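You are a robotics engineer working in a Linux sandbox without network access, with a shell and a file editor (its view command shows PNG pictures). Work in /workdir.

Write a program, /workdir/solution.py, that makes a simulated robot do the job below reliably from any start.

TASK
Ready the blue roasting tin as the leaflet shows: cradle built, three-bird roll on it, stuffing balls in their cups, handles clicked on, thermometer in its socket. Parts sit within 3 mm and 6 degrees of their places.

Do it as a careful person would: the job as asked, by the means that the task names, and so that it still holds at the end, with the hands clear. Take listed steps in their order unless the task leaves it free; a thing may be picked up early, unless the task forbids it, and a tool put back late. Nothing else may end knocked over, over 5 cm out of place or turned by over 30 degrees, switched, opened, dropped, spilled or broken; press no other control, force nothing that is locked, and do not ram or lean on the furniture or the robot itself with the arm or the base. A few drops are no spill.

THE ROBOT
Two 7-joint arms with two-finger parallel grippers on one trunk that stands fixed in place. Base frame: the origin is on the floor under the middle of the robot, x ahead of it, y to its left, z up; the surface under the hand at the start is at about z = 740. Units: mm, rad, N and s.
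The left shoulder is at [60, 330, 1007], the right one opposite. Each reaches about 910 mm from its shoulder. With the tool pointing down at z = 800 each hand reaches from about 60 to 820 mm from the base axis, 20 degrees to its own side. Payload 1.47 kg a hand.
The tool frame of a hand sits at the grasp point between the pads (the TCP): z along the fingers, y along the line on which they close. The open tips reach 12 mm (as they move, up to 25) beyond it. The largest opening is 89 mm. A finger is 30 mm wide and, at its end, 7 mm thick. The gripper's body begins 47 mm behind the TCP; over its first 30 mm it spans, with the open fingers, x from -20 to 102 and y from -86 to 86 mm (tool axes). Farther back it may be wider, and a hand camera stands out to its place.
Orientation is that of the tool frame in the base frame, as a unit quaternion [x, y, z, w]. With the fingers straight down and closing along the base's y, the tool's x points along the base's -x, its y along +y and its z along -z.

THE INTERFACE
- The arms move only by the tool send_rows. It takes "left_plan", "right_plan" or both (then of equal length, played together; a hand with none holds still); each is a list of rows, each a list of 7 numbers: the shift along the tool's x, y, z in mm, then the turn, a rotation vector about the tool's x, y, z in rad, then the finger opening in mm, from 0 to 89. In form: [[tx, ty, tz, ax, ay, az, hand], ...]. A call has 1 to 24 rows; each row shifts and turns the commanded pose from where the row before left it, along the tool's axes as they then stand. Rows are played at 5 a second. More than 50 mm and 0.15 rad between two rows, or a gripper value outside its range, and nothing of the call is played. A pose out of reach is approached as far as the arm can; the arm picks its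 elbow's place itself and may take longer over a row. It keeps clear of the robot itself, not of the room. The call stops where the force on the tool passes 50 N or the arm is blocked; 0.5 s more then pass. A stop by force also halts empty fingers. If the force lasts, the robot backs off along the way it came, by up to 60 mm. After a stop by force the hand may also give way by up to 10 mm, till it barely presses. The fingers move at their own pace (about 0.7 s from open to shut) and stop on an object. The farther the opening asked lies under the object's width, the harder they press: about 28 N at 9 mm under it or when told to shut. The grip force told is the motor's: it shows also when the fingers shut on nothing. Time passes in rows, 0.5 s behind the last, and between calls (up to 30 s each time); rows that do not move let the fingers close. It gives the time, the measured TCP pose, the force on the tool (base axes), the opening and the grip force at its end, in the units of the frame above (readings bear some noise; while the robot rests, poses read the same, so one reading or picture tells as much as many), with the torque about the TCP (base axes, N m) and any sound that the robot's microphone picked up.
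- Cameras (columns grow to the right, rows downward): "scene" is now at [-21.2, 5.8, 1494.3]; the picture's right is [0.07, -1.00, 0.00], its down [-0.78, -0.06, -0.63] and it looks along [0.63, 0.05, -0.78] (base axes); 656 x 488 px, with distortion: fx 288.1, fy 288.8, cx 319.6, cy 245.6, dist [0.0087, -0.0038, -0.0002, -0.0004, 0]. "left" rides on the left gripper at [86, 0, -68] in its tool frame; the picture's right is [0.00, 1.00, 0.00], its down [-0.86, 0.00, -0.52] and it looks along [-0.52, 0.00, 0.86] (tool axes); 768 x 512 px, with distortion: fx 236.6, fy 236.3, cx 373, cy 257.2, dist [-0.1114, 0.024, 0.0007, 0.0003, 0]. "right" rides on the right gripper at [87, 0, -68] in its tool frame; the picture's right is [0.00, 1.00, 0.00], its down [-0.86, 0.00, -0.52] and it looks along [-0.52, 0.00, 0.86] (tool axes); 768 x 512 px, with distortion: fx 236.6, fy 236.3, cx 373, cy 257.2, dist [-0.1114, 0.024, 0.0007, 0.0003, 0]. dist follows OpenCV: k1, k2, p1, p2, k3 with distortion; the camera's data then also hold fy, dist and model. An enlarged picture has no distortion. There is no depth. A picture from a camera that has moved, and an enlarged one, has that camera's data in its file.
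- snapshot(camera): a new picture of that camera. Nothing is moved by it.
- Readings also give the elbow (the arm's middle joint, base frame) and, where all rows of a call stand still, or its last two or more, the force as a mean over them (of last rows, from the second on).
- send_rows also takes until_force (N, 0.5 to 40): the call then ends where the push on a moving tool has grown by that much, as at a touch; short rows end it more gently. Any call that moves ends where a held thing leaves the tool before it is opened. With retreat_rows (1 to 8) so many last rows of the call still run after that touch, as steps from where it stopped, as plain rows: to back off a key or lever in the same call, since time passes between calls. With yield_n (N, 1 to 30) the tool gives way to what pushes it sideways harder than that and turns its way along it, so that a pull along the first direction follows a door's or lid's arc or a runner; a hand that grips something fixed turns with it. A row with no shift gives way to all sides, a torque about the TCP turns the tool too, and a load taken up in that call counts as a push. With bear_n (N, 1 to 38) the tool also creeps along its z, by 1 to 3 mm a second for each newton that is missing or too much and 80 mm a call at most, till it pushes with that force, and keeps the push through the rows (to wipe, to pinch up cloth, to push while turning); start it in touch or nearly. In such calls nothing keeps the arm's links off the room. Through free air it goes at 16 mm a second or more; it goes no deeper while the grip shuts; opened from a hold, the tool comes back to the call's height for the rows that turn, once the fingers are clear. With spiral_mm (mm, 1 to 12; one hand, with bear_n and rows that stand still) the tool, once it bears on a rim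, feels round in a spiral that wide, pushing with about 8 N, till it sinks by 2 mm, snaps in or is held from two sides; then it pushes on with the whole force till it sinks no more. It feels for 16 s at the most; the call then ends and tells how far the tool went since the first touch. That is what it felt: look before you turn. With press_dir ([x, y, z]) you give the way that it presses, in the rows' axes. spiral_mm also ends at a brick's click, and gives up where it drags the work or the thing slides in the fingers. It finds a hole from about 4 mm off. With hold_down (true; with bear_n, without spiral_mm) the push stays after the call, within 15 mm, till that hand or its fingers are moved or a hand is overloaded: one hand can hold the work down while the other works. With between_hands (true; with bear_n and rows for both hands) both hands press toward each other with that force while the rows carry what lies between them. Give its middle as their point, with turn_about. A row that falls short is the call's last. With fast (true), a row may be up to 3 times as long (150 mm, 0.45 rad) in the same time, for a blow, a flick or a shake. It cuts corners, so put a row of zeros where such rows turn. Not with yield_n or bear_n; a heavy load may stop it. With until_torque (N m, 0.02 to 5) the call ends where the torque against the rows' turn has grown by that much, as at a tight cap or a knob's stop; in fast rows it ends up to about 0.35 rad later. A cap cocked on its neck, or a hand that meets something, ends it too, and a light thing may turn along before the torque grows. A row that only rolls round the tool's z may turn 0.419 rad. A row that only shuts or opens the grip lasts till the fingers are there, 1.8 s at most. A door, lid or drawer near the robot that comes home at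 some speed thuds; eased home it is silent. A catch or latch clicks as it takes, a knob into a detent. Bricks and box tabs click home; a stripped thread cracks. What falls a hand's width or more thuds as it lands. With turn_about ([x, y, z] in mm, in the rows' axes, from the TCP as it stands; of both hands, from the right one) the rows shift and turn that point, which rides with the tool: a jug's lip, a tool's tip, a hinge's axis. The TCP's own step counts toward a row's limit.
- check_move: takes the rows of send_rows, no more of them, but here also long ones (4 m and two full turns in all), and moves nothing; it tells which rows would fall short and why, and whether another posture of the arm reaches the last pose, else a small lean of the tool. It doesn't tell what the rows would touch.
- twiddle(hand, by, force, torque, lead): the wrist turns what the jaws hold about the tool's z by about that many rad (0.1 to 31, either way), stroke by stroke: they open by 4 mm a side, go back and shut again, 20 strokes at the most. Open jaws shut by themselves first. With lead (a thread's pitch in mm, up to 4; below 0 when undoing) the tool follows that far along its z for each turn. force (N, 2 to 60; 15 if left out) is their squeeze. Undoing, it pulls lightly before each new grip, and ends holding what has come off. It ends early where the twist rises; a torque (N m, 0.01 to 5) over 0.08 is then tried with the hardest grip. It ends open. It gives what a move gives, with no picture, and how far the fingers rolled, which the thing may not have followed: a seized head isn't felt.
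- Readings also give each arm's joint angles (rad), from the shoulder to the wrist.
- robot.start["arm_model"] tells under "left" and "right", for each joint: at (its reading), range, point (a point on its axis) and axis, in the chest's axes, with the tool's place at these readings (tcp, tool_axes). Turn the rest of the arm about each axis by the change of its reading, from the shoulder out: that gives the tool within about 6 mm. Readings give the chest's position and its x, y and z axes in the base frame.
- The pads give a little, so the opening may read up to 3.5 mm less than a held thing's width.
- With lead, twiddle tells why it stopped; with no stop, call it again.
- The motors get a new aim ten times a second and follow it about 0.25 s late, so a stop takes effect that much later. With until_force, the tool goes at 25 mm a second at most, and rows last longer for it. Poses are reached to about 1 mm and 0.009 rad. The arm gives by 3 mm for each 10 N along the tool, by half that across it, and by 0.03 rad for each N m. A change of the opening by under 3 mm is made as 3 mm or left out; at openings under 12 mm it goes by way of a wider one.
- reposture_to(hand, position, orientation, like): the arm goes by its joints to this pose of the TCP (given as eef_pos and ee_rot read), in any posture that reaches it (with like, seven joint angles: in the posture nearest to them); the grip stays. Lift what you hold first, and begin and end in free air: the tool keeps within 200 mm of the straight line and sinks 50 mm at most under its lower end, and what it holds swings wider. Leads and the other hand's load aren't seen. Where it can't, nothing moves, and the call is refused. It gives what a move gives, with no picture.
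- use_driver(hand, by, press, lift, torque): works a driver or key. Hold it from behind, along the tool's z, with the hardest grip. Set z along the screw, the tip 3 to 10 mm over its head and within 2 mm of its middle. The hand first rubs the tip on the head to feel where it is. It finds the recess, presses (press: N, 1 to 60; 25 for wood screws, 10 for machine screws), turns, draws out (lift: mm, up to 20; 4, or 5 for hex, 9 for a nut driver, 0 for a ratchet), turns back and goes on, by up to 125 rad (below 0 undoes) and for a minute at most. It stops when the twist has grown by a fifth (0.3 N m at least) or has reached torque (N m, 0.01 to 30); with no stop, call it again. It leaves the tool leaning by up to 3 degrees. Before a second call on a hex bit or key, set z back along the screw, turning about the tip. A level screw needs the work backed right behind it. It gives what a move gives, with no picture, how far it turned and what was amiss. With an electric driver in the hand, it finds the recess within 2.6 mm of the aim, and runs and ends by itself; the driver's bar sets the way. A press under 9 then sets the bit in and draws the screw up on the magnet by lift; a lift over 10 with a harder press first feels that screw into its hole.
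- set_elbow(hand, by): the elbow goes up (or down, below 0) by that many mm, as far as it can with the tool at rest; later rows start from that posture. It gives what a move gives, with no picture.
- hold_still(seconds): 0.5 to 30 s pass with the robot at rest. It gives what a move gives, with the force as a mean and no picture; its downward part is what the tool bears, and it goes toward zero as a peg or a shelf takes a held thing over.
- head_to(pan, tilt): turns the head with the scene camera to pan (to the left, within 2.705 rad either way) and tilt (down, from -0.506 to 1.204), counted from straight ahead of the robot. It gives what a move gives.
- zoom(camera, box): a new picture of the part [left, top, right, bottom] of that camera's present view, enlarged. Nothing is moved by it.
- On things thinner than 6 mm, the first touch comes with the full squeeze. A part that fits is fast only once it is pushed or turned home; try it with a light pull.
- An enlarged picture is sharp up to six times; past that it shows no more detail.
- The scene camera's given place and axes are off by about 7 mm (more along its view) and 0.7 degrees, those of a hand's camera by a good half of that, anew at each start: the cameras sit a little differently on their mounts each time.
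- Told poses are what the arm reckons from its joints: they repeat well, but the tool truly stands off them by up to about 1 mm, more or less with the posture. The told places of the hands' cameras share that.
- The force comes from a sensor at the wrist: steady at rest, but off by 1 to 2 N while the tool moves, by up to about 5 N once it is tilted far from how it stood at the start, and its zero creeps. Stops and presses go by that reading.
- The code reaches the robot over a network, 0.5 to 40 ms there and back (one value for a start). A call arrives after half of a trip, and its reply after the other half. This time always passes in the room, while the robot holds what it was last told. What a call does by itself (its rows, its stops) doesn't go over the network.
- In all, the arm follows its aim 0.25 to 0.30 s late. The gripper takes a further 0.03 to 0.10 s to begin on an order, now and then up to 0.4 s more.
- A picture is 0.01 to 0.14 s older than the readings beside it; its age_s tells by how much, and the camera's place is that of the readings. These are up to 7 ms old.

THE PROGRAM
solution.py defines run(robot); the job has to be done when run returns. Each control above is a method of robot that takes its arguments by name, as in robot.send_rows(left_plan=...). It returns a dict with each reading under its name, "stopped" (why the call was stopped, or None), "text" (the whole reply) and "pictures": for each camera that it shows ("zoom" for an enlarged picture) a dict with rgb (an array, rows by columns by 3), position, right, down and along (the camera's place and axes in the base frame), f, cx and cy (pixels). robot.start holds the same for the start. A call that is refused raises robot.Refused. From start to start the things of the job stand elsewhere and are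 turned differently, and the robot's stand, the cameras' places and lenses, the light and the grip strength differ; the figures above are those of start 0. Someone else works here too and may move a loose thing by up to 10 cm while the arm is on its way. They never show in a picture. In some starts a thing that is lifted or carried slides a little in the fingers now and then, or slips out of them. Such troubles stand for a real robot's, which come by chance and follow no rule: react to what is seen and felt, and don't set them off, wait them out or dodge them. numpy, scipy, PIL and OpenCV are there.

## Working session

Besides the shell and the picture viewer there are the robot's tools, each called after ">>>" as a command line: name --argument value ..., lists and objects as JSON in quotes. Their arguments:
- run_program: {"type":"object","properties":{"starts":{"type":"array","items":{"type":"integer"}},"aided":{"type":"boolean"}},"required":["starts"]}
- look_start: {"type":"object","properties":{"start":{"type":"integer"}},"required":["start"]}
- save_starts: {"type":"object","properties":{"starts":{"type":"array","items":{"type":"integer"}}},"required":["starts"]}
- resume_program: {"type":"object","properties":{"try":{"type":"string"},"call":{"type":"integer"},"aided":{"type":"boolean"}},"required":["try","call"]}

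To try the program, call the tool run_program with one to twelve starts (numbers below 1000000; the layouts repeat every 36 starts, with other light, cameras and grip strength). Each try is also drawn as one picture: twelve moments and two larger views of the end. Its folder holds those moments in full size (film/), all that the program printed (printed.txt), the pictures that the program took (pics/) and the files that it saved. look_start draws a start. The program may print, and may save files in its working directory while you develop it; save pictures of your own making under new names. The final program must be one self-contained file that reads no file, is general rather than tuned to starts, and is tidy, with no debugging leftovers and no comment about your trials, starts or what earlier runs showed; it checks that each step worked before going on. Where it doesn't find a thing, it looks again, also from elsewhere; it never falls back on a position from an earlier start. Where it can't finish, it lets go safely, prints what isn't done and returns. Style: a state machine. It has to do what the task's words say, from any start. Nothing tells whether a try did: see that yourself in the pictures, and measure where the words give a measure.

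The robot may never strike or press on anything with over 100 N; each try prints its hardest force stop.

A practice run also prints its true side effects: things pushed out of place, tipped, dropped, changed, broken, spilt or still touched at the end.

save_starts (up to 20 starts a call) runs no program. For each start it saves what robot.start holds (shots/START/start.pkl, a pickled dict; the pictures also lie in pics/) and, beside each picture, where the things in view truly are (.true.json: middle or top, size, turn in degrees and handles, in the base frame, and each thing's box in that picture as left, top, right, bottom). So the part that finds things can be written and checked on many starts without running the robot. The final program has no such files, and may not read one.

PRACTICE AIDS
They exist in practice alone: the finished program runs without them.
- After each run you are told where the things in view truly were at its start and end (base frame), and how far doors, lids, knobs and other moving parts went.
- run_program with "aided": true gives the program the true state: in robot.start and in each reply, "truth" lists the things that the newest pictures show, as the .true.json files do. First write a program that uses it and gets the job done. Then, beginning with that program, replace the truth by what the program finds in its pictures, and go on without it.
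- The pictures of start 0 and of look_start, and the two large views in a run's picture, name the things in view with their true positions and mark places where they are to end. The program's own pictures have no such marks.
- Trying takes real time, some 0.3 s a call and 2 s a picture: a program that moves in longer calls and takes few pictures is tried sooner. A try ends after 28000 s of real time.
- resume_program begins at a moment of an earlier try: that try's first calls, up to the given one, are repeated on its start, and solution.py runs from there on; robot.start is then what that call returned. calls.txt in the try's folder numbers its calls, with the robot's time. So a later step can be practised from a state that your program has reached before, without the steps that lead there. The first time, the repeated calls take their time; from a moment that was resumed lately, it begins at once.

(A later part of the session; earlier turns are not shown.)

```bash
cd /workdir && ls && wc -l src/*.py && ls dev && ls -d tries/* 2>/dev/null | tail -5; ls -d */ 
```

```text
build.py
dev
m1.png
m2.png
mont.py
pics
runs
shots
solution.py
src
start0
    82 src/10_geom.py
    46 src/15_dev.py
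   128 src/20_shape.py
   118 src/25_parts.py
   136 src/27_kinds.py
   195 src/30_picture.py
   182 src/35_find.py
   146 src/40_arm.py
   157 src/50_hand.py
   175 src/60_world.py
   236 src/70_plan.py
   490 src/80_job.py
  2091 total
cat.py
ed.py
fit_frame.py
fit_rest.py
fit_tin.py
fit_tin2.py
fit_tin3.py
fits.py
fk.py
lg.py
mkresume.py
mkworld.py
mount13L.npy
mount13R.npy
mount2L.npy
parfit.py
plantest.py
sheet.py
tinset.pkl
tinset.py
u.py
v.py
world0.pkl
world1.pkl
world10.pkl
world3.pkl
world4.pkl
world5.pkl
world6.pkl
world7.pkl
world8.pkl
world9.pkl
x_base.py
x_fix.py
x_handle.py
x_resume.py
x_roll.py
x_survey.py
dev/
pics/
runs/
shots/
src/
start0/
```

```bash
cd /workdir && cat src/80_job.py
```

```text
# ---------------------------------------------------------------- the job

PATIENCE, TOLERANCE = 8, 2.4
PROBES = [(0.0, 0.0)] + [radius * turn(Z, angle)[:2, 0] for radius, step in ((1.6, 60), (3.1, 36))
                         for angle in range(0, 360, step)]


class State(Enum):
    START = auto()
    CALIBRATE = auto()
    SURVEY = auto()
    SEARCH = auto()
    CHOOSE = auto()
    AIM = auto()
    DRAG = auto()
    GRASP = auto()
    LIFT = auto()
    CARRY = auto()
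    SEAT = auto()
    RELEASE = auto()
    CHECK = auto()
    INSPECT = auto()
    RECOVER = auto()
    FINISH = auto()
    DONE = auto()


def round_about(thing, margin):
    """Points that frame a thing in a picture."""
    skin = thing.kind.shape.skin
    return carry(thing.pose, list(itertools.product(*zip(skin.min(0) - margin, skin.max(0) + margin))))


def squared_up(T):
    """The pose (tool frame) of a part, once the pads have centred it and pressed its sides flat against them."""
    normal = T[:3, np.abs(T[1, :3]).argmax()]
    out = twist([0, 0, 0, *np.degrees(np.cross(normal * np.sign(normal[1]), Y))]) @ T
    out[:3, 3] = T[:3, 3]
    return out


class Job:
    """The state machine. Each state is a method that returns the next state; a Setback leads to RECOVER.

    setbacks are counted since the last part went in. seen is the held part's pose as the hand's camera last had it."""

    def __init__(self, robot):
        self.robot = robot
        self.hands = [Hand(robot, "left"), Hand(robot, "right")]
        self.scene = Camera(robot, "scene")
        self.world = World(tuple(self.hands))
        self.move = self.seen = self.trouble = self.last_known = None
        self.calibrated = self.inspected = False
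        self.setbacks = 0

    def run(self, state=State.START):
        while state is not State.DONE:
            log("==", state.name); checkpoint(self, state)  #dev
            try:
                state = getattr(self, state.name.lower())()
            except (Setback, self.robot.Refused) as setback:
                log("SETBACK", setback); print("setback in", state.name, setback)  #dev
                self.trouble, state = setback, State.RECOVER

    # ------------------------------------------------------------ moving and looking

    @property
    def hand(self):
        return self.hands[0]

    def use(self, hand):
        """Makes this the working hand, with the other one out of the way."""
        if hand is not self.hand:
            self.park()
            self.hands.reverse()

    def park(self):
        if not self.hand.parked:
            self.travel(self.hand.rest)
            self.hand.parked = True

    def travel(self, goal):
        """Takes the working hand to goal on a clear path, and brings an elbow that has drifted back up."""
        hand, held, clutter = self.hand, self.world.held, self.world.clutter()
        legs = plan_path(hand, goal, clutter, carry(held.pose, held.kind.shape.skin[::2]) if held else None)
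        if legs is None:
            raise Setback("there is no clear way for the arm")
        hand.parked = False
        if not hand.follow(legs, 160 if held else 220):
            raise Setback("the arm was stopped on its way")
        if abs(hand.joints[2]) > (0.12 if clutter.round_arm(hand.side, goal) < 45 else 0.4):
            hand.swing_to(goal)

    def overview(self):
        self.park()
        pose, pictures = camera_pose(self.scene.lens), []
        for xs, ys in itertools.product(((150, 530), (530, 930)), ((-520, -140), (-140, 240), (240, 640))):
            pictures.append(self.scene.picture(pose, list(itertools.product(xs, ys, (TABLE, TABLE + 40)))))
        return Overview(from_above(pictures, (120, -560), (1000, 700)))

    def beside(self, hover, step):
        """A free pose about step (tool axes) from hover, on either side; hover itself if there is none."""
        hand, clutter = self.hand, self.world.clutter()
        poses = (raised(hover, up) @ shift(*np.multiply(step, share)) for up in (0, 20) for share in (1, -1, 0.6, -0.6))
        return next((T for T in poses if strain(hand.side, T) < 9 and clutter.round(hand.side, T, hand.opening) > 12),
                    hover)

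    def look(self, points, *poses):
        pictures = []
        for T in poses:
            if T is not self.hand.aim:
                self.travel(T)
            pictures.append(self.hand.picture(points))
        return pictures

    def sight_tin(self, pictures):
        """Brings the tin's pose up to date, and returns it as these pictures have it."""
        T = self.world.fit(pictures, self.world.tin, [6, 6, 1, 0.2, 0.2, 2])
        if T is None or support(pictures, TIN.shape, T) < 0.45:
            raise Setback("the tin isn't where it was")
        self.world.move_tin(T)
        return T

    # ------------------------------------------------------------ states: getting to know the table

    def start(self):
        for hand in self.hands:
            hand.parked = hand.parked or hand.swing_to(hand.rest)
        view = self.overview()
        self.world.find_room(view)
        self.world.find_tin(view)
        return State.CALIBRATE

    def calibrate(self):
        """Corrects the mounts of all cameras by their views of the tin."""
        world, tin = self.world, self.world.tin
        for hand in world.hands:
            self.use(hand)
            pictures, poses = [], []
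            for distance, twist_by, lean in ((280, 0, 0), (240, 75, 0), (240, -75, 0), (230, 0, 30)):
                T = viewpoint(hand, world.clutter(), tin.pose[:3, 3], distance, twist_by, lean)
                if T is None:
                    continue
                pictures += self.look(round_about(tin, 20), T)
                slide = 16 if poses else 32
                poses.append(world.fit(pictures[-1:], tin, [slide, slide, 16, 0.7, 0.7, 3]))
                if poses[-1] is None:
                    raise Setback("the tin isn't where it was")
            mount, T = calibrate(pictures, poses, tin.pose, [20, 20, 2, 0.3, 0.3, 3])
            log("mount", hand.name, untwist(mount), pv(T), [support([p], TIN.shape, T) for p in pictures])  #dev
            if min(support([picture], TIN.shape, T) for picture in pictures) < 0.45:
                raise Setback("the views of the tin don't agree")
            hand.camera.mount = mount
            world.move_tin(T)
        self.park()
        picture = self.scene.picture(camera_pose(self.scene.lens), round_about(tin, 40))
        T = world.fit([picture], tin, [30, 30, 0, 0, 0, 3])
        if T is None:
            raise Setback("the tin isn't where it was")
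        self.scene.mount, _ = calibrate([picture], [T], tin.pose, [0.3, 0.3, 0.3, 0.05, 0.05, 0.1])
        log("mount scene", untwist(self.scene.mount))  #dev
        self.calibrated = True
        return State.SURVEY

    def survey(self):
        world, view = self.world, self.overview()
        world.find_room(view)
        world.find_tin(view)
        world.forget_absent(view)
        world.lumps = world.find_parts(view)
        return State.CARRY if world.held else State.CHOOSE

    def search(self):
        """Looks for a part with the hands' cameras: where it was last known, in and behind the tin, and all round."""
        world, kind, (x, y) = self.world, self.world.due().kind, self.world.tin.pose[:2, 3]
        spots = [(x, y), (x + 140, y + 90), (x + 140, y - 90), (x, y + 290), (x, y - 290), (x - 240, y + 150),
                 (x - 240, y - 150)]
        for spot in ([] if self.last_known is None else [self.last_known[:2]]) + spots:
            point = np.array([*spot, TABLE])
            for hand in sorted(self.hands, key=lambda hand: np.linalg.norm(point - shoulder(hand.side))):
                T = viewpoint(hand, world.clutter(), point, 290)
                if T is not None:
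                    self.use(hand)
                    pictures = self.look(point + list(itertools.product((-190, 190), (-190, 190), [0])), T)
                    world.find_strays(Overview(from_above(pictures, point - 300, point + 300)), kind)
                    break
            if any(thing.kind is kind for thing in world.loose):
                return State.CHOOSE
        raise Setback(f"no {kind.name} is in sight")

    def choose(self):
        world, place = self.world, self.world.due()
        if not place:
            return State.FINISH if self.inspected else State.INSPECT
        things = [thing for thing in world.loose if thing.kind is place.kind]
        if not things:
            return State.SEARCH
        astray = [thing for thing in things if world.in_tin(thing.pose[:3, 3])]
        self.move = plan_step(world, self.hands, astray or things, place)
        if not self.move:
            raise Setback(f"no {place.kind.name} can be brought to its place")
        log("move", self.move.hand.name, place.kind.name, pv(self.move.pick), "->", pv(self.move.put), self.move.place is not None)  #dev
        return State.AIM

    # ------------------------------------------------------------ states: taking a part

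    def lose_sight_of(self, thing):
        self.world.loose.remove(thing)
        self.world.doubts.append(thing)
        raise Setback(f"the {thing.kind.name} isn't where it was")

    def aim(self):
        world, thing, hover = self.world, self.move.thing, backed(self.move.pick)
        self.use(self.move.hand)
        self.hand.opening, self.last_known = self.move.opening, thing.pose[:3, 3]
        pictures = self.look(round_about(thing, 22), self.beside(hover, thing.kind.sidestep), hover)
        T = world.fit(pictures, thing, level_span(thing.pose, 10, 6, 3, 1))
        if T is None:
            self.lose_sight_of(thing)
        thing.pose = T
        self.move = plan_step(world, [self.hand], [thing], world.due())
        if not self.move:
            return State.CHOOSE
        return State.GRASP if self.move.grip else State.DRAG

    def approach(self):
        """Brings the open fingers to the move's pick pose, with a last look at the part on the way."""
        hand, move, thing = self.hand, self.move, self.move.thing
        hand.opening = move.opening
        if max(apart(hand.aim, backed(move.pick))) > 8:
            self.travel(backed(move.pick))
        hand.go(backed(move.pick, 32))
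        T = self.world.fit([hand.picture(round_about(thing, 15))], thing, level_span(thing.pose, 8, 5))
        if T is None or apart(T, thing.pose)[0] > 4:
            hand.go(backed(move.pick))
            self.lose_sight_of(thing)
        if hand.feel(move.pick, 15, 4):
            hand.go(backed(move.pick))
            raise Setback("the fingers met something on their way down")

    def drag(self):
        hand, move = self.hand, self.move
        self.approach()
        hand.feel(move.put, 25, 8)
        move.thing.pose = hand.pose @ inverse(move.pick) @ move.thing.pose
        hand.go(backed(hand.aim))
        return State.CHOOSE

    def grasp(self):
        world, hand, move, kind = self.world, self.hand, self.move, self.move.thing.kind
        self.approach()
        hand.open_to(move.grip.width - kind.bite)
        if kind is BALL and hand.squeeze < 1.5:
            hand.open_to(hand.opening - 3)
        if not self.gripping():
            hand.open_to(move.opening)
            hand.go(backed(move.pick))
            raise Setback(f"the fingers missed the {kind.name}")
        world.loose.remove(move.thing)
        world.held = held = Thing(kind, inverse(hand.pose) @ move.pick @ inverse(move.grip.pose))
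        log("held", untwist(held.pose @ move.grip.pose))  #dev
        held.pose[1, 3] = inverse(move.grip.pose)[1, 3]
        if kind in (FRAME, HANDLE):
            held.pose = squared_up(held.pose)
        if kind is not BALL:
            self.seen = self.fit_held(self.picture_held(), held.pose, (2.5, 1.5, 2.5), (0.7, 1.5, 0.7))
        return State.LIFT

    def gripping(self):
        hand = self.hand
        return max(hand.opening + 0.7, 3) < hand.gap < self.move.grip.width + 3 and hand.squeeze > 1.5

    def picture_held(self):
        held = self.world.held
        return self.hand.picture(round_about(Thing(held.kind, self.hand.pose @ held.pose), 10))

    def fit_held(self, picture, pose, slides, turns):
        """The held part's pose in the tool frame as the picture has it, within slides and turns (tool axes) of pose."""
        kind, axes = self.world.held.kind, np.abs(pose[:3, :3].T).round(1)
        T = self.world.fit([picture], Thing(kind.squashed or kind, picture.tool @ pose), np.r_[axes @ slides, axes @ turns])
        if T is not None: log("  in hand", untwist(inverse(picture.tool) @ T @ self.move.grip.pose))  #dev
        return pose if T is None else inverse(picture.tool) @ T

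    def has_slid(self):
        """Whether the held part has moved in the fingers since it was last seen; if so, its pose is corrected."""
        held = self.world.held
        if not self.gripping():
            raise Setback(f"the {held.kind.name} has slipped out of the fingers")
        if held.kind is BALL:
            return False
        picture, shape = self.picture_held(), (held.kind.squashed or held.kind).shape
        poses = [self.seen, self.fit_held(picture, self.seen, (5, 0, 5), (0, 5, 0)),
                 self.fit_held(picture, self.seen, (15, 0, 15), (0, 25, 0))]
        proofs = [support([picture], shape, picture.tool @ pose) for pose in poses]
        log("  slid?", np.round(proofs, 2))  #dev
        now = poses[np.argmax(proofs - np.array([0, 0.08, 0.13]))]
        if now is self.seen:
            return False
        log("SLID", untwist(now @ inverse(self.seen))); print("slid", held.kind.name, untwist(now @ inverse(self.seen)).round(1))  #dev
        held.pose, self.seen = now @ inverse(self.seen) @ held.pose, now
        return True

    def lift(self):
        hand = self.hand
        if not hand.go(raised(hand.aim, 50), 60):
            raise Setback(f"the {self.world.held.kind.name} didn't come up")
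        self.has_slid()
        return State.CARRY

    # ------------------------------------------------------------ states: putting it in its place

    def goal_aside(self):
        """Where to lay the held part down on the table."""
        world, move, held = self.world, self.move, self.world.held
        planned = move.put @ inverse(move.grip.pose)
        for spots in ([planned] * move.shifts, rest_spots(world, Thing(held.kind, planned))):
            goals = [T @ twin for T in spots for twin in held.kind.twins]
            goal = plan_put(world, self.hand, move.grip.width, goals) if goals else None
            if goal is not None:
                return goal
        raise Setback(f"there is nowhere to put the {held.kind.name}")

    def carry(self):
        world, hand, move, held = self.world, self.hand, self.move, self.world.held
        afresh = move.grip.rough or held.kind is not FRAME and self.setbacks % 3 == 2
        goal = None if afresh else plan_put(world, hand, move.grip.width, seats(world, world.due()))
        move.place = None if goal is None else world.due()
        goal = self.goal_aside() if goal is None else goal
        self.travel(raised(goal @ inverse(held.pose), 50))
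        if move.place:
            on_tin = inverse(world.tin.pose) @ goal
            goal = self.sight_tin([hand.picture(round_about(world.tin, 10))]) @ on_tin
            if held.kind is HANDLE:
                goal = self.over_pegs(goal)
        if self.has_slid():
            return State.CARRY
        move.put = goal @ inverse(held.pose)
        return State.SEAT

    def over_pegs(self, goal):
        """A handle's goal, set over the pegs of its frame as they stand: a frame can lean in its slot."""
        world, hover = self.world, self.hand.aim
        frame = min((part for part in world.placed if part.kind is FRAME), key=lambda part: apart(part.pose, goal)[0])
        pictures = self.look(round_about(frame, 8), self.beside(hover, (0, 45, 0)), self.beside(hover, (0, -45, 0)))
        self.travel(hover)
        T = world.fit(pictures, frame, [2, 2, 2, 0.3, 3, 0.6])
        if T is None:
            raise Setback("a frame isn't in its slot")
        return flat(*carry(T, (0, 0, 87)) - 4.3 * Z, yaw_of(goal) + wrap(yaw_of(T) - yaw_of(frame.pose)))

    def seat(self):
        hand, move, kind = self.hand, self.move, self.world.held.kind
        entry = move.place.entry if move.place else 3
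        if move.place and kind is FRAME:
            self.tip_in()
        elif move.place and kind in (HANDLE, THERMOMETER):
            self.enter(raised(move.put, entry + 3), 9)
        else:
            hand.settle(raised(move.put, entry + 4))
        hand.feel(raised(hand.aim, move.put[2, 3] - hand.aim[2, 3] - 2.5), *{BALL: (3, 2), ROLL: (3, 3)}.get(kind, (5, 5)))
        height = hand.pose[2, 3] - move.put[2, 3]
        log("seat height", height, "error", hand.pose[:2, 3] - move.put[:2, 3])  #dev
        if not self.gripping():
            raise Setback(f"the {kind.name} has slipped out of the fingers")
        if move.place and height > (4 if kind is FRAME else 7):
            raise Setback(f"the {kind.name} doesn't go down into its place")
        if move.place and kind is HANDLE and not (hand.snapped or hand.press(32) or self.is_fast()):
            raise Setback("the handle doesn't click on")
        return State.RELEASE

    def enter(self, above, depth):
        """Lowers the held part from above by depth; where it is stopped, tries again a little to the side."""
        hand = self.hand
        for probe in PROBES:
            hand.settle(shift(*probe) @ above)
            if not hand.feel(raised(hand.aim, -depth), 3, 5):
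                log("entered at", probe)  #dev
                return
            hand.go(raised(hand.aim, above[2, 3] - hand.aim[2, 3]), 30)
            if not self.gripping():
                break
        raise Setback(f"the {self.world.held.kind.name} doesn't find its way in")

    def tip_in(self):
        """Enters a frame in its slot: one corner first, along to the slot's end, and then the other corner."""
        hand, held = self.hand, self.world.held
        frame = self.move.put @ held.pose
        end = -np.sign(frame[:3, 1] @ (frame[:3, 3] - shoulder(hand.side)))

        def tool(inset, height, tilt):
            corner = shift(0, end * 57.8)
            return frame @ corner @ shift(0, -end * inset, height) @ turn(X, -end * tilt) @ inverse(held.pose @ corner)

        self.enter(tool(2.5, 23, 3.5), 8.5)
        correction = shift(*(hand.aim[:3, 3] - tool(2.5, 14.5, 3.5)[:3, 3]))
        hand.feel(correction @ tool(-1.5, 14.5, 3.5), 3, 2.5)
        correction = shift(*(hand.aim[:3, 3] - tool(0, 14.5, 3.5)[:3, 3]))
        hand.feel(correction @ tool(0, 14.5, 0), 6, 6)
        log("tipped in", correction[:3, 3], hand.pose[2, 3] - self.move.put[2, 3])  #dev

    def is_fast(self):
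        """Tries the held part with a light pull."""
        hand, aim = self.hand, self.hand.aim
        fast = hand.feel(raised(aim, 6), 3, 2.5)
        hand.feel(aim, 5, 10)
        return fast

    def release(self):
        world, hand, move = self.world, self.hand, self.move
        move.thing.pose, world.held = hand.pose @ world.held.pose, None
        hand.open_to(move.grip.width + move.thing.kind.slack)
        hand.go(backed(hand.aim, 25), 40)
        hand.go(backed(hand.aim, 45))
        self.last_known = move.thing.pose[:3, 3]
        if not move.place:
            world.loose.append(move.thing)
            self.setbacks += self.setbacks % 3 == 2
            return State.CHOOSE
        move.place.part = move.thing
        world.move_tin(world.tin.pose)
        return State.CHECK

    def verify(self, pictures, tin, place, tolerance):
        """Measures a part against its place. One that is off counts as loose again, and one that isn't seen as lost."""
        world, thing = self.world, place.part
        thing.pose = tin @ place.pose
        T = world.fit(pictures, thing, [6, 6, 6, 3, 3, 3] if thing.kind is not BALL else [6, 6, 1, 0, 0, 0])
        log("placed", thing.kind.name, None if T is None else untwist(inverse(thing.pose) @ T))  #dev
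        if T is not None and (apart(T, thing.pose)[0] < tolerance or thing.kind is HANDLE):
            return True
        place.part = None
        if T is not None:
            thing.pose = T
            world.loose.append(thing)
        return False

    def check(self):
        hover, place = self.hand.aim, self.move.place
        pictures = self.look(round_about(self.world.tin, 10), hover, self.beside(hover, place.kind.sidestep))
        if not self.verify(pictures, self.sight_tin(pictures), place, TOLERANCE + 0.3 * self.setbacks):
            raise Setback(f"the {place.kind.name} doesn't sit right")
        self.setbacks = 0
        return State.CHOOSE

    def inspect(self):
        """A last look at the parts that only lie in their places, and that later steps could have shifted."""
        world, hand = self.world, self.hand
        poses = (viewpoint(hand, world.clutter(), carry(world.tin.pose, (x, 0, 40)), 210) for x in (-50, 50))
        pictures = self.look(round_about(world.tin, 10), *(T for T in poses if T is not None))
        if pictures:
            tin = self.sight_tin(pictures)
            for place in world.places:
                if place.kind in (ROLL, BALL) and world.share_shown(pictures, place.part) > 0.6:
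                    self.verify(pictures, tin, place, 3.5)
        self.inspected = True
        return State.CHOOSE

    # ------------------------------------------------------------ states: trouble, and the end

    def recover(self):
        world, hand = self.world, self.hand
        self.setbacks += 1
        if world.held and not self.gripping():
            world.held, self.last_known = None, hand.pose[:3, 3]
        if not hand.parked and hand.aim[2, 3] < TABLE + 150:
            hand.feel(within_reach(hand.side, raised(hand.aim, 40)), 25, 15)
        if self.setbacks > PATIENCE:
            return State.FINISH
        return State.SURVEY if self.calibrated else State.START

    def finish(self):
        world, hand = self.world, self.hand
        with suppress(Setback, self.robot.Refused):
            if world.held:
                self.travel(raised(self.goal_aside() @ inverse(world.held.pose), 30))
        with suppress(Setback, self.robot.Refused):
            if world.held:
                hand.feel(raised(hand.aim, TABLE - carry(hand.aim, world.held.skin)[:, 2].min()), 15, 4)
                hand.open_to(self.move.opening)
                hand.go(backed(hand.aim))
                world.held = None
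            self.park()
        undone = Counter(place.kind.name for place in world.places if not place.part)
        if undone:
            print(f"Stopped because {self.trouble}. Not in place:", ", ".join(f"{n} x {name}" for name, n in undone.items()))
        return State.DONE


def run(robot):
    Job(robot).run()
```

```bash
cd /workdir && cat src/10_geom.py src/15_dev.py src/20_shape.py src/25_parts.py
```

```text
import copy
import functools
import itertools
from collections import Counter
from contextlib import suppress
from dataclasses import dataclass
from enum import Enum, auto

import cv2
import numpy as np
from scipy.optimize import least_squares
from scipy.spatial import cKDTree
from scipy.spatial.transform import Rotation

# ---------------------------------------------------------------- rigid poses (4 x 4, mm)

X, Y, Z = np.eye(3)


def unit(v):
    v = np.asarray(v, float)
    return v / np.maximum(np.linalg.norm(v, axis=-1, keepdims=True), 1e-9)


def shift(x=0.0, y=0.0, z=0.0):
    T = np.eye(4)
    T[:3, 3] = x, y, z
    return T


def turn(axis, degrees):
    return twist([0, 0, 0, *(unit(axis) * degrees)])


def twist(v):
    """The pose with shift v[:3] and rotation vector v[3:] (degrees)."""
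    T = shift(*v[:3])
    T[:3, :3] = cv2.Rodrigues(np.radians(np.asarray(v[3:], float)))[0]
    return T


def untwist(T):
    return np.r_[T[:3, 3], Rotation.from_matrix(T[:3, :3]).as_rotvec(degrees=True)]


def inverse(T):
    out = np.eye(4)
    out[:3, :3] = T[:3, :3].T
    out[:3, 3] = -T[:3, :3].T @ T[:3, 3]
    return out


def carry(T, points):
    return np.asarray(points, float) @ T[:3, :3].T + T[:3, 3]


def flat(x, y, z, yaw):
    return shift(x, y, z) @ turn(Z, yaw)


def yaw_of(T):
    return np.degrees(np.arctan2(T[1, 0], T[0, 0]))


def wrap(degrees, period=360.0):
    return (degrees + period / 2) % period - period / 2


def apart(A, B):
    """Distance (mm) and angle (degrees) between two poses."""
    v = untwist(inverse(A) @ B)
    return np.linalg.norm(v[:3]), np.linalg.norm(v[3:])


def axes_pose(origin, x, z):
    z = unit(z)
    x = unit(x - z * (z @ x))
    T = shift(*origin)
    T[:3, :3] = np.c_[x, np.cross(z, x), z]
    return T


import pickle, time, json  #dev
_LOG = []; _FITS = []; _CALLS = [0, 0, 0]  #dev
def log(*a):  #dev
    if not _LOG: _LOG.append(open("log.txt", "w") if "OFFLINE" not in globals() else None); np.set_printoptions(precision=2, suppress=True, linewidth=200)  #dev
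    print(*[round(float(v), 2) if isinstance(v, (float, np.floating)) else v for v in a], file=_LOG[0], flush=True)  #dev
def log_reply(h, r):  #dev
    _CALLS[0] += hasattr(h, 'aim')  #dev
    extra = [l for l in r["text"].split("\n") if not l.startswith(("left_", "right_", "t:", "chest", "head pan", "left joints al", "right joints al", "stopped in"))]  #dev
    e = untwist(inverse(h.aim) @ h.pose) if hasattr(h, "aim") else 0  #dev
    log("   ", h.name[0], "t", r["t"], h.pose[:3, 3], "e", e, "F", h.force, "M", h.torque, "gap", h.gap, h.squeeze, "q", "[" + " ".join("%.3f" % a for a in h.joints) + "]", (r["stopped"] or "")[:90], " | ".join(extra)[:300])  #dev
def pv(T):  #dev
    return "(%.1f %.1f %.1f yaw %.1f z %.3f %.3f %.3f)" % (*T[:3, 3], yaw_of(T), *T[:3, 2])  #dev
STOP = [99]  #dev
def _plain(o, memo, robot):  #dev
    if id(o) in memo: return ("ref", memo[id(o)])  #dev
    if o is robot: return ("robot",)  #dev
    if isinstance(o, Kind): return ("kind", o.name if o.name != "rack" else [k for k, r in RACKS.items() if r.kind is o][0].name + " rack")  #dev
    if isinstance(o, (Clutter, Picture, Exception)): return ("v", None)  #dev
    if isinstance(o, np.ndarray) and o.dtype == np.uint8: return ("rgb", o.shape)  #dev
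    if isinstance(o, (list, tuple)): return (type(o).__name__, [_plain(x, memo, robot) for x in o])  #dev
    if isinstance(o, dict): return ("dict", [(_plain(k, memo, robot), _plain(x, memo, robot)) for k, x in o.items()])  #dev
    if type(o).__name__ in globals() and hasattr(o, "__dict__") and not isinstance(o, Enum):  #dev
        memo[id(o)] = n = len(memo); return ("obj", type(o).__name__, n, {k: _plain(x, memo, robot) for k, x in o.__dict__.items() if k != "cached"})  #dev
    return ("v", o) if not isinstance(o, Enum) else ("state", o.name)  #dev
def _revive(p, memo, robot):  #dev
    t = p[0]  #dev
    if t == "ref": return memo[p[1]]  #dev
    if t == "robot": return robot  #dev
    if t == "state": return State[p[1]]  #dev
    if t == "kind": return {**{k.name: k for k in globals().values() if isinstance(k, Kind)}, **{k.name + " rack": r.kind for k, r in RACKS.items()}}[p[1]]  #dev
    if t == "rgb": return np.zeros(p[1], np.uint8)  #dev
    if t in ("list", "tuple"): return {"list": list, "tuple": tuple}[t](_revive(x, memo, robot) for x in p[1])  #dev
    if t == "dict": return {_revive(k, memo, robot): _revive(x, memo, robot) for k, x in p[1]}  #dev
    if t == "obj":  #dev
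        memo[p[2]] = o = object.__new__(globals()[p[1]])  #dev
        if p[1] == "World": o.cached = (None, None)  #dev
        for k, x in p[3].items(): setattr(o, k, _revive(x, memo, robot))  #dev
        return o  #dev
    return p[1]  #dev
_STATES = []  #dev
def checkpoint(job, state):  #dev
    if "OFFLINE" in globals(): return  #dev
    if state.name in ("CHOOSE", "SEAT", "RECOVER", "CARRY", "FINISH", "RELEASE", "INSPECT", "DONE"):  #dev
        log("checkpoint", len(_STATES), "call", _CALLS[0] + _CALLS[2]); _STATES.append((state.name, _CALLS[0] + _CALLS[2], _plain(job, {}, job.robot)))  #dev
        pickle.dump(_STATES[-1], open("state%03d.pkl" % (len(_STATES) - 1), "wb")); pickle.dump(_FITS, open("fits.pkl", "wb"))  #dev
        if state.name == "CHOOSE" and len(job.world.placed) >= STOP[0]: Job.choose = lambda s: State.FINISH  #dev
# ---------------------------------------------------------------- shapes

class Shape:
    """A part in its own frame: points on its edges, the convex solids that can hide them, and points on its skin."""

    PLANES = 14

    def __init__(self, spacing=3.0, mesh=5.0):
        self.spacing, self.mesh = spacing, mesh
        self.skin = np.zeros((0, 3))
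        self.points = np.zeros((0, 3))
        self.tangents = np.zeros((0, 3))
        self.rounds = np.zeros((0, 7))
        self.solids = np.zeros((0, self.PLANES, 4))

    def _steps(self, length):
        n = max(1, int(round(length / self.spacing + 0.013)))
        return (np.arange(n)[:, None] + 0.5) / n

    def line(self, corners, T=np.eye(4), closed=False):
        corners = carry(T, corners)
        ends = np.roll(corners, -1, axis=0)
        for a, b in list(zip(corners, ends))[:None if closed else -1]:
            points = a + self._steps(np.linalg.norm(b - a)) * (b - a)
            self.points = np.r_[self.points, points]
            self.tangents = np.r_[self.tangents, np.tile(unit(b - a), (len(points), 1))]
        return self

    def circle(self, radius, z, T=np.eye(4), first=0.0, sweep=360.0):
        a = np.radians(first + sweep * self._steps(max(np.radians(sweep) * radius, sweep / 36 * self.spacing)))
        self.points = np.r_[self.points, carry(T, np.c_[radius * np.cos(a), radius * np.sin(a), a * 0 + z])]
        self.tangents = np.r_[self.tangents, np.c_[-np.sin(a), np.cos(a), a * 0] @ T[:3, :3].T]
        return self

    def prism(self, outline, z0, z1, T=np.eye(4)):
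        """A solid over a convex, anticlockwise outline."""
        outline = np.asarray(outline, float)
        self._cover(outline, z0, z1, T)
        side = unit(np.roll(outline, -1, axis=0) - outline)
        normals = np.r_[np.c_[side[:, 1], -side[:, 0], side[:, 0] * 0], [Z, -Z]]
        offsets = np.r_[(normals[:-2, :2] * outline).sum(1), z1, -z0]
        normals = normals @ T[:3, :3].T
        planes = np.c_[normals, offsets + normals @ T[:3, 3]]
        self.solids = np.r_[self.solids, planes[np.arange(self.PLANES) % len(planes)][None]]
        return self

    def _cover(self, outline, z0, z1, T):
        def spread(a, b):
            return np.linspace(a, b, int(np.linalg.norm(np.subtract(b, a)) / self.mesh) + 2)

        rim = np.concatenate([spread(a, b)[:-1] for a, b in zip(outline, np.roll(outline, -1, axis=0))])
        grid = np.stack(np.meshgrid(*map(spread, outline.min(0), outline.max(0))), -1)[1:-1, 1:-1].reshape(-1, 2)
        inner = grid[[cv2.pointPolygonTest(outline.astype(np.float32), tuple(p), False) > 0 for p in grid]]
        layers = [(rim, z) for z in spread(z0, z1)] + [(inner, z0), (inner, z1)]
        self.skin = np.concatenate([self.skin] + [carry(T, np.c_[xy, np.full(len(xy), z)]) for xy, z in layers])

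    def box(self, low, high, T=np.eye(4), edges=False):
        (x0, y0, z0), (x1, y1, z1) = np.minimum(low, high), np.maximum(low, high)
        outline = [(x0, y0), (x1, y0), (x1, y1), (x0, y1)]
        if edges:
            self.extrusion(outline, z0, z1, T)
        return self.prism(outline, z0, z1, T)

    def extrusion(self, outline, z0, z1, T=np.eye(4)):
        for z in (z0, z1):
            self.line([(x, y, z) for x, y in outline], T, closed=True)
        for x, y in outline:
            self.line([(x, y, z0), (x, y, z1)], T)
        return self

    def cylinder(self, radius, z0, z1, T=np.eye(4), rims=(0, 1)):
        for k in rims:
            self.circle(radius, (z0, z1)[k], T)
        middles = carry(T, np.array([0, 0, z0]) + self._steps(z1 - z0) * [0, 0, z1 - z0])
        self.rounds = np.r_[self.rounds, np.c_[middles, np.tile([*T[:3, 2], radius], (len(middles), 1))]]
        a = np.radians(np.arange(12) * 30)
        return self.prism(np.c_[np.cos(a), np.sin(a)] * radius, z0, z1, T)

    def solids_at(self, T):
        normals = self.solids[..., :3] @ T[:3, :3].T
        return np.concatenate([normals, (self.solids[..., 3] + normals @ T[:3, 3])[..., None]], -1)

    def add(self, other, T=np.eye(4)):
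        self.skin = np.r_[self.skin, carry(T, other.skin)]
        self.points = np.r_[self.points, carry(T, other.points)]
        self.tangents = np.r_[self.tangents, other.tangents @ T[:3, :3].T]
        r = other.rounds
        self.rounds = np.r_[self.rounds, np.c_[carry(T, r[:, :3]), r[:, 3:6] @ T[:3, :3].T, r[:, 6]]]
        self.solids = np.r_[self.solids, other.solids_at(T)]
        return self

    def edges(self, eye):
        """Edge points and tangents, with the outlines of the round parts as seen from eye."""
        middles, axes, radii = self.rounds[:, :3], self.rounds[:, 3:6], self.rounds[:, 6:]
        sight = eye - middles
        sight -= axes * (sight * axes).sum(1, keepdims=True)
        sine = np.minimum(radii / np.maximum(np.linalg.norm(sight, axis=1, keepdims=True), 1e-6), 1)
        near = middles + radii * sine * unit(sight)
        side = radii * np.sqrt(1 - sine ** 2) * np.cross(axes, unit(sight))
        return np.r_[self.points, near + side, near - side], np.r_[self.tangents, axes, axes]


class Sphere(Shape):
    def __init__(self, radius):
        super().__init__()
        self.radius = radius
        for z in (0.3, 0.65, 0.95):
            self.cylinder(radius * np.sqrt(1.05 - z * z), -z * radius, z * radius, rims=())
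        self.skin = unit(self.skin) * radius

    def edges(self, eye):
        sine = self.radius / np.linalg.norm(eye)
        rim = Shape(2.0).circle(self.radius * np.sqrt(1 - sine ** 2), self.radius * sine,
                                axes_pose((0, 0, 0), np.cross(eye, (0.1, 1, 0)), eye))
        return rim.points, rim.tangents


def hidden(points, eye, solids, margin=-0.2):
    """Which points lie behind (or in) one of the solids, grown by margin."""
    out = np.zeros(len(points), bool)
    for planes in solids:
        room = planes[:, 3] + margin - points @ planes[:, :3].T
        rate = (eye - points) @ planes[:, :3].T
        t = room / np.where(np.abs(rate) < 1e-9, 1e-9, rate)
        out |= np.where(rate < -1e-9, t, 0).max(1).clip(0) < np.where(rate >= -1e-9, t, 1).min(1).clip(None, 1)
    return out


# ---------------------------------------------------------------- the kit, measured in mm

TABLE = 740.0
ALONG_X = axes_pose((0, 0, 0), Y, X)
HALF_TURNS = [np.eye(4), turn(Z, 180)]
CUPS = [(x, y) for x in (-99, -33, 33, 99) for y in (-85.7, 85.7)]
NOTCHES = [(0, 25.4), (21, 35.9), (-21, 35.9), (41.8, 42.0), (-41.8, 42.0)]
SLOT_X, SOCKET_X, TIN_FLOOR = 95.0, 129.3, 4.0


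def tin_shape():
    """Origin on the table under the middle, x toward the thermometer's socket."""
    s = Shape(3.0)
    for radius, (k, (x, y)) in itertools.product((15, 12), enumerate([(135, 95), (95, 135)] * 2)):
        corner = turn(Z, 90 * k) @ shift(x, y)
        s.circle(radius, 28.85, corner, 0, 90).line([(radius, 0, 28.85), (radius, -2 * y, 28.85)], corner)
    for k in (1, -1):
        s.box((-147, k * 107, 0), (147, k * 110, 28.6)).box((k * 147, -107, 0), (k * 150, 107, 28.6))
    for x, y in CUPS:
        s.circle(17.55, 9, shift(x, y)).circle(14.6, 9, shift(x, y))
    s.skin = np.r_[s.skin, s.points]
    for x, k in itertools.product((SLOT_X, -SLOT_X), (1, -1)):
        at = shift(x) @ np.diag([1.0, k, 1.0, 1.0])
        s.line([(-3.35, 58.25, 22.8), (3.35, 58.25, 22.8)], at)
        for j in (1, -1):
            s.box((x + j * 3.35, k * 29.85, 3), (x + j * 7.75, k * 62.5, 19.8))
            s.box((x + j * 5.4, k * 29.85, 3), (x + j * 7.75, k * 62.5, 22.8))
            s.line([(j * 5.4, 58.25, 22.8), (j * 5.4, 29.85, 22.8), (j * 7.75, 29.85, 22.8), (j * 7.75, 62.5, 22.8),
                    (0, 62.5, 22.8)], at)
            s.line([(j * 3.35, 58.25, 19.8), (j * 3.35, 29.85, 19.8)], at)
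    s.cylinder(9.6, 3, 34.2, shift(SOCKET_X), rims=())
    return s.circle(8.5, 36, shift(SOCKET_X)).circle(4.3, 34.2, shift(SOCKET_X))


def frame_shape():
    """Origin in the middle of the lower edge, x across the plate."""
    s = Shape(2.0)
    half = [(57.8, 0), (57.8, 75.2), (47.85, 75.2), (46.05, 38.7), (37.5, 38.7), (37.5, 44.1), (34.75, 48.3),
            (28.15, 48.3), (25.4, 44.1), (25.4, 32.6), (16.6, 32.6), (16.6, 38.05), (13.85, 42.25), (7.2, 42.25),
            (4.45, 38.05), (4.45, 22.1)]
    s.extrusion(half + [(-y, z) for y, z in half[::-1]], -3, 3, ALONG_X).box((-3, -57.8, 0), (3, 57.8, 22.1))
    for k in (1, -1):
        for y0, y1, z in ((4.45, 57.8, 32.6), (25.4, 57.8, 38.7), (4.45, 16.6, 38.05), (25.4, 37.5, 44.1),
                          (7.2, 13.85, 42.25), (28.15, 34.75, 48.3), (47.85, 57.8, 75.2)):
            s.box((-3, k * y0, 22), (3, k * y1, z))
        s.cylinder(3, 75.2, 86, shift(0, k * 53), rims=(1,)).circle(2, 87, shift(0, k * 53))
    return s


def rod_shape():
    s = Shape(3.0).cylinder(3.25, -101, 101, ALONG_X, rims=())
    s.spacing = 1.0
    return s.cylinder(5.9, 101.6, 107.4, ALONG_X).cylinder(5.9, -107.4, -101.6, ALONG_X)


def handle_shape():
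    s = Shape(3.0).box((-66, -9, -7.5), (66, 9, 7.5), edges=True)
    s.spacing = 1.0
    for x, z in itertools.product((53, -53), (7.5, -7.5)):
        s.circle(3.3, z, shift(x))
    return s


def thermometer_shape():
    """Origin in the middle of the head, the stem along -z."""
    return Shape(2.0).cylinder(19.5, -6.5, 6.5).cylinder(4, -63, -6.5, rims=(0,))


def stand_shape():
    return Shape(2.0).cylinder(28, 0, 5).cylinder(11, 5, 33).circle(4.4, 32)


def roll_shape():
    s = Shape(3.0).cylinder(28.4, -66, 66, ALONG_X, rims=()).cylinder(25.5, -73, 73, ALONG_X, rims=())
    s.rounds = s.rounds[s.rounds[:, 6] > 28]
    for x in (-55, -27.5, 0, 27.5, 55):
        s.circle(28.3, x, ALONG_X)
    return s.cylinder(22.3, -77.5, -73, ALONG_X, rims=(0,)).cylinder(22.3, 73, 77.5, ALONG_X, rims=(1,))


def squashed_roll_shape():
    s, section = Shape(3.0), np.diag([1, 0.85, 1.0, 1]) @ ALONG_X
    for x, radius in ((-77.5, 22.3), (-55, 28.3), (-27.5, 28.3), (0, 28.3), (27.5, 28.3), (55, 28.3), (77.5, 22.3)):
        s.circle(radius, x, section)
    a = np.radians(np.arange(12) * 30)
    return s.prism(np.c_[24 * np.cos(a), 28 * np.sin(a)], -70, 70, ALONG_X)


def tray_shape():
    s = Shape(4.0)
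    for k in (1, -1):
        s.line([(-100, k * 119, 11), (100, k * 119, 11)]).line([(k * 119, -100, 11), (k * 119, 100, 11)])
    s.skin = np.r_[s.points, s.points * [0.96, 0.96, 0.8]]
    return s


def rack_shape(half, rail, height):
    """A plate with two rails along y."""
    s = Shape(4.0).box((-half[0], -half[1], 0), (*half, 7.5), edges=True)
    for k in (1, -1):
        s.box((k * rail[0], -half[1], 7), (k * rail[1], half[1], height))
    return s


def leaflet_shape():
    """Origin in the middle of the lower edge; the board leans back toward +x."""
    board = Shape(5.0, 12.0).box((0, -210, 0), (1, 210, 305), turn(Y, 17.5), edges=True)
    return board.line([(0, -200, 9), (0, 200, 9)], turn(Y, 17.5))


def room_shape():
    """Origin on the table's near left corner; its skin is the side wall with the window sill, and the back wall."""
    s = Shape(6.0).line([(0, -900, 0), (0, 0, 0), (807, 0, 0), (807, -200, 0)])
    s.skin = (Shape(mesh=16.0).prism([(-400, 0), (807, 0), (807, 0.1)], 0, 640).box((-400, -68, 225), (365, 0, 255))
              .prism([(807, 0), (807, -1000), (807.1, 0)], 0, 400)).skin
    return s
```

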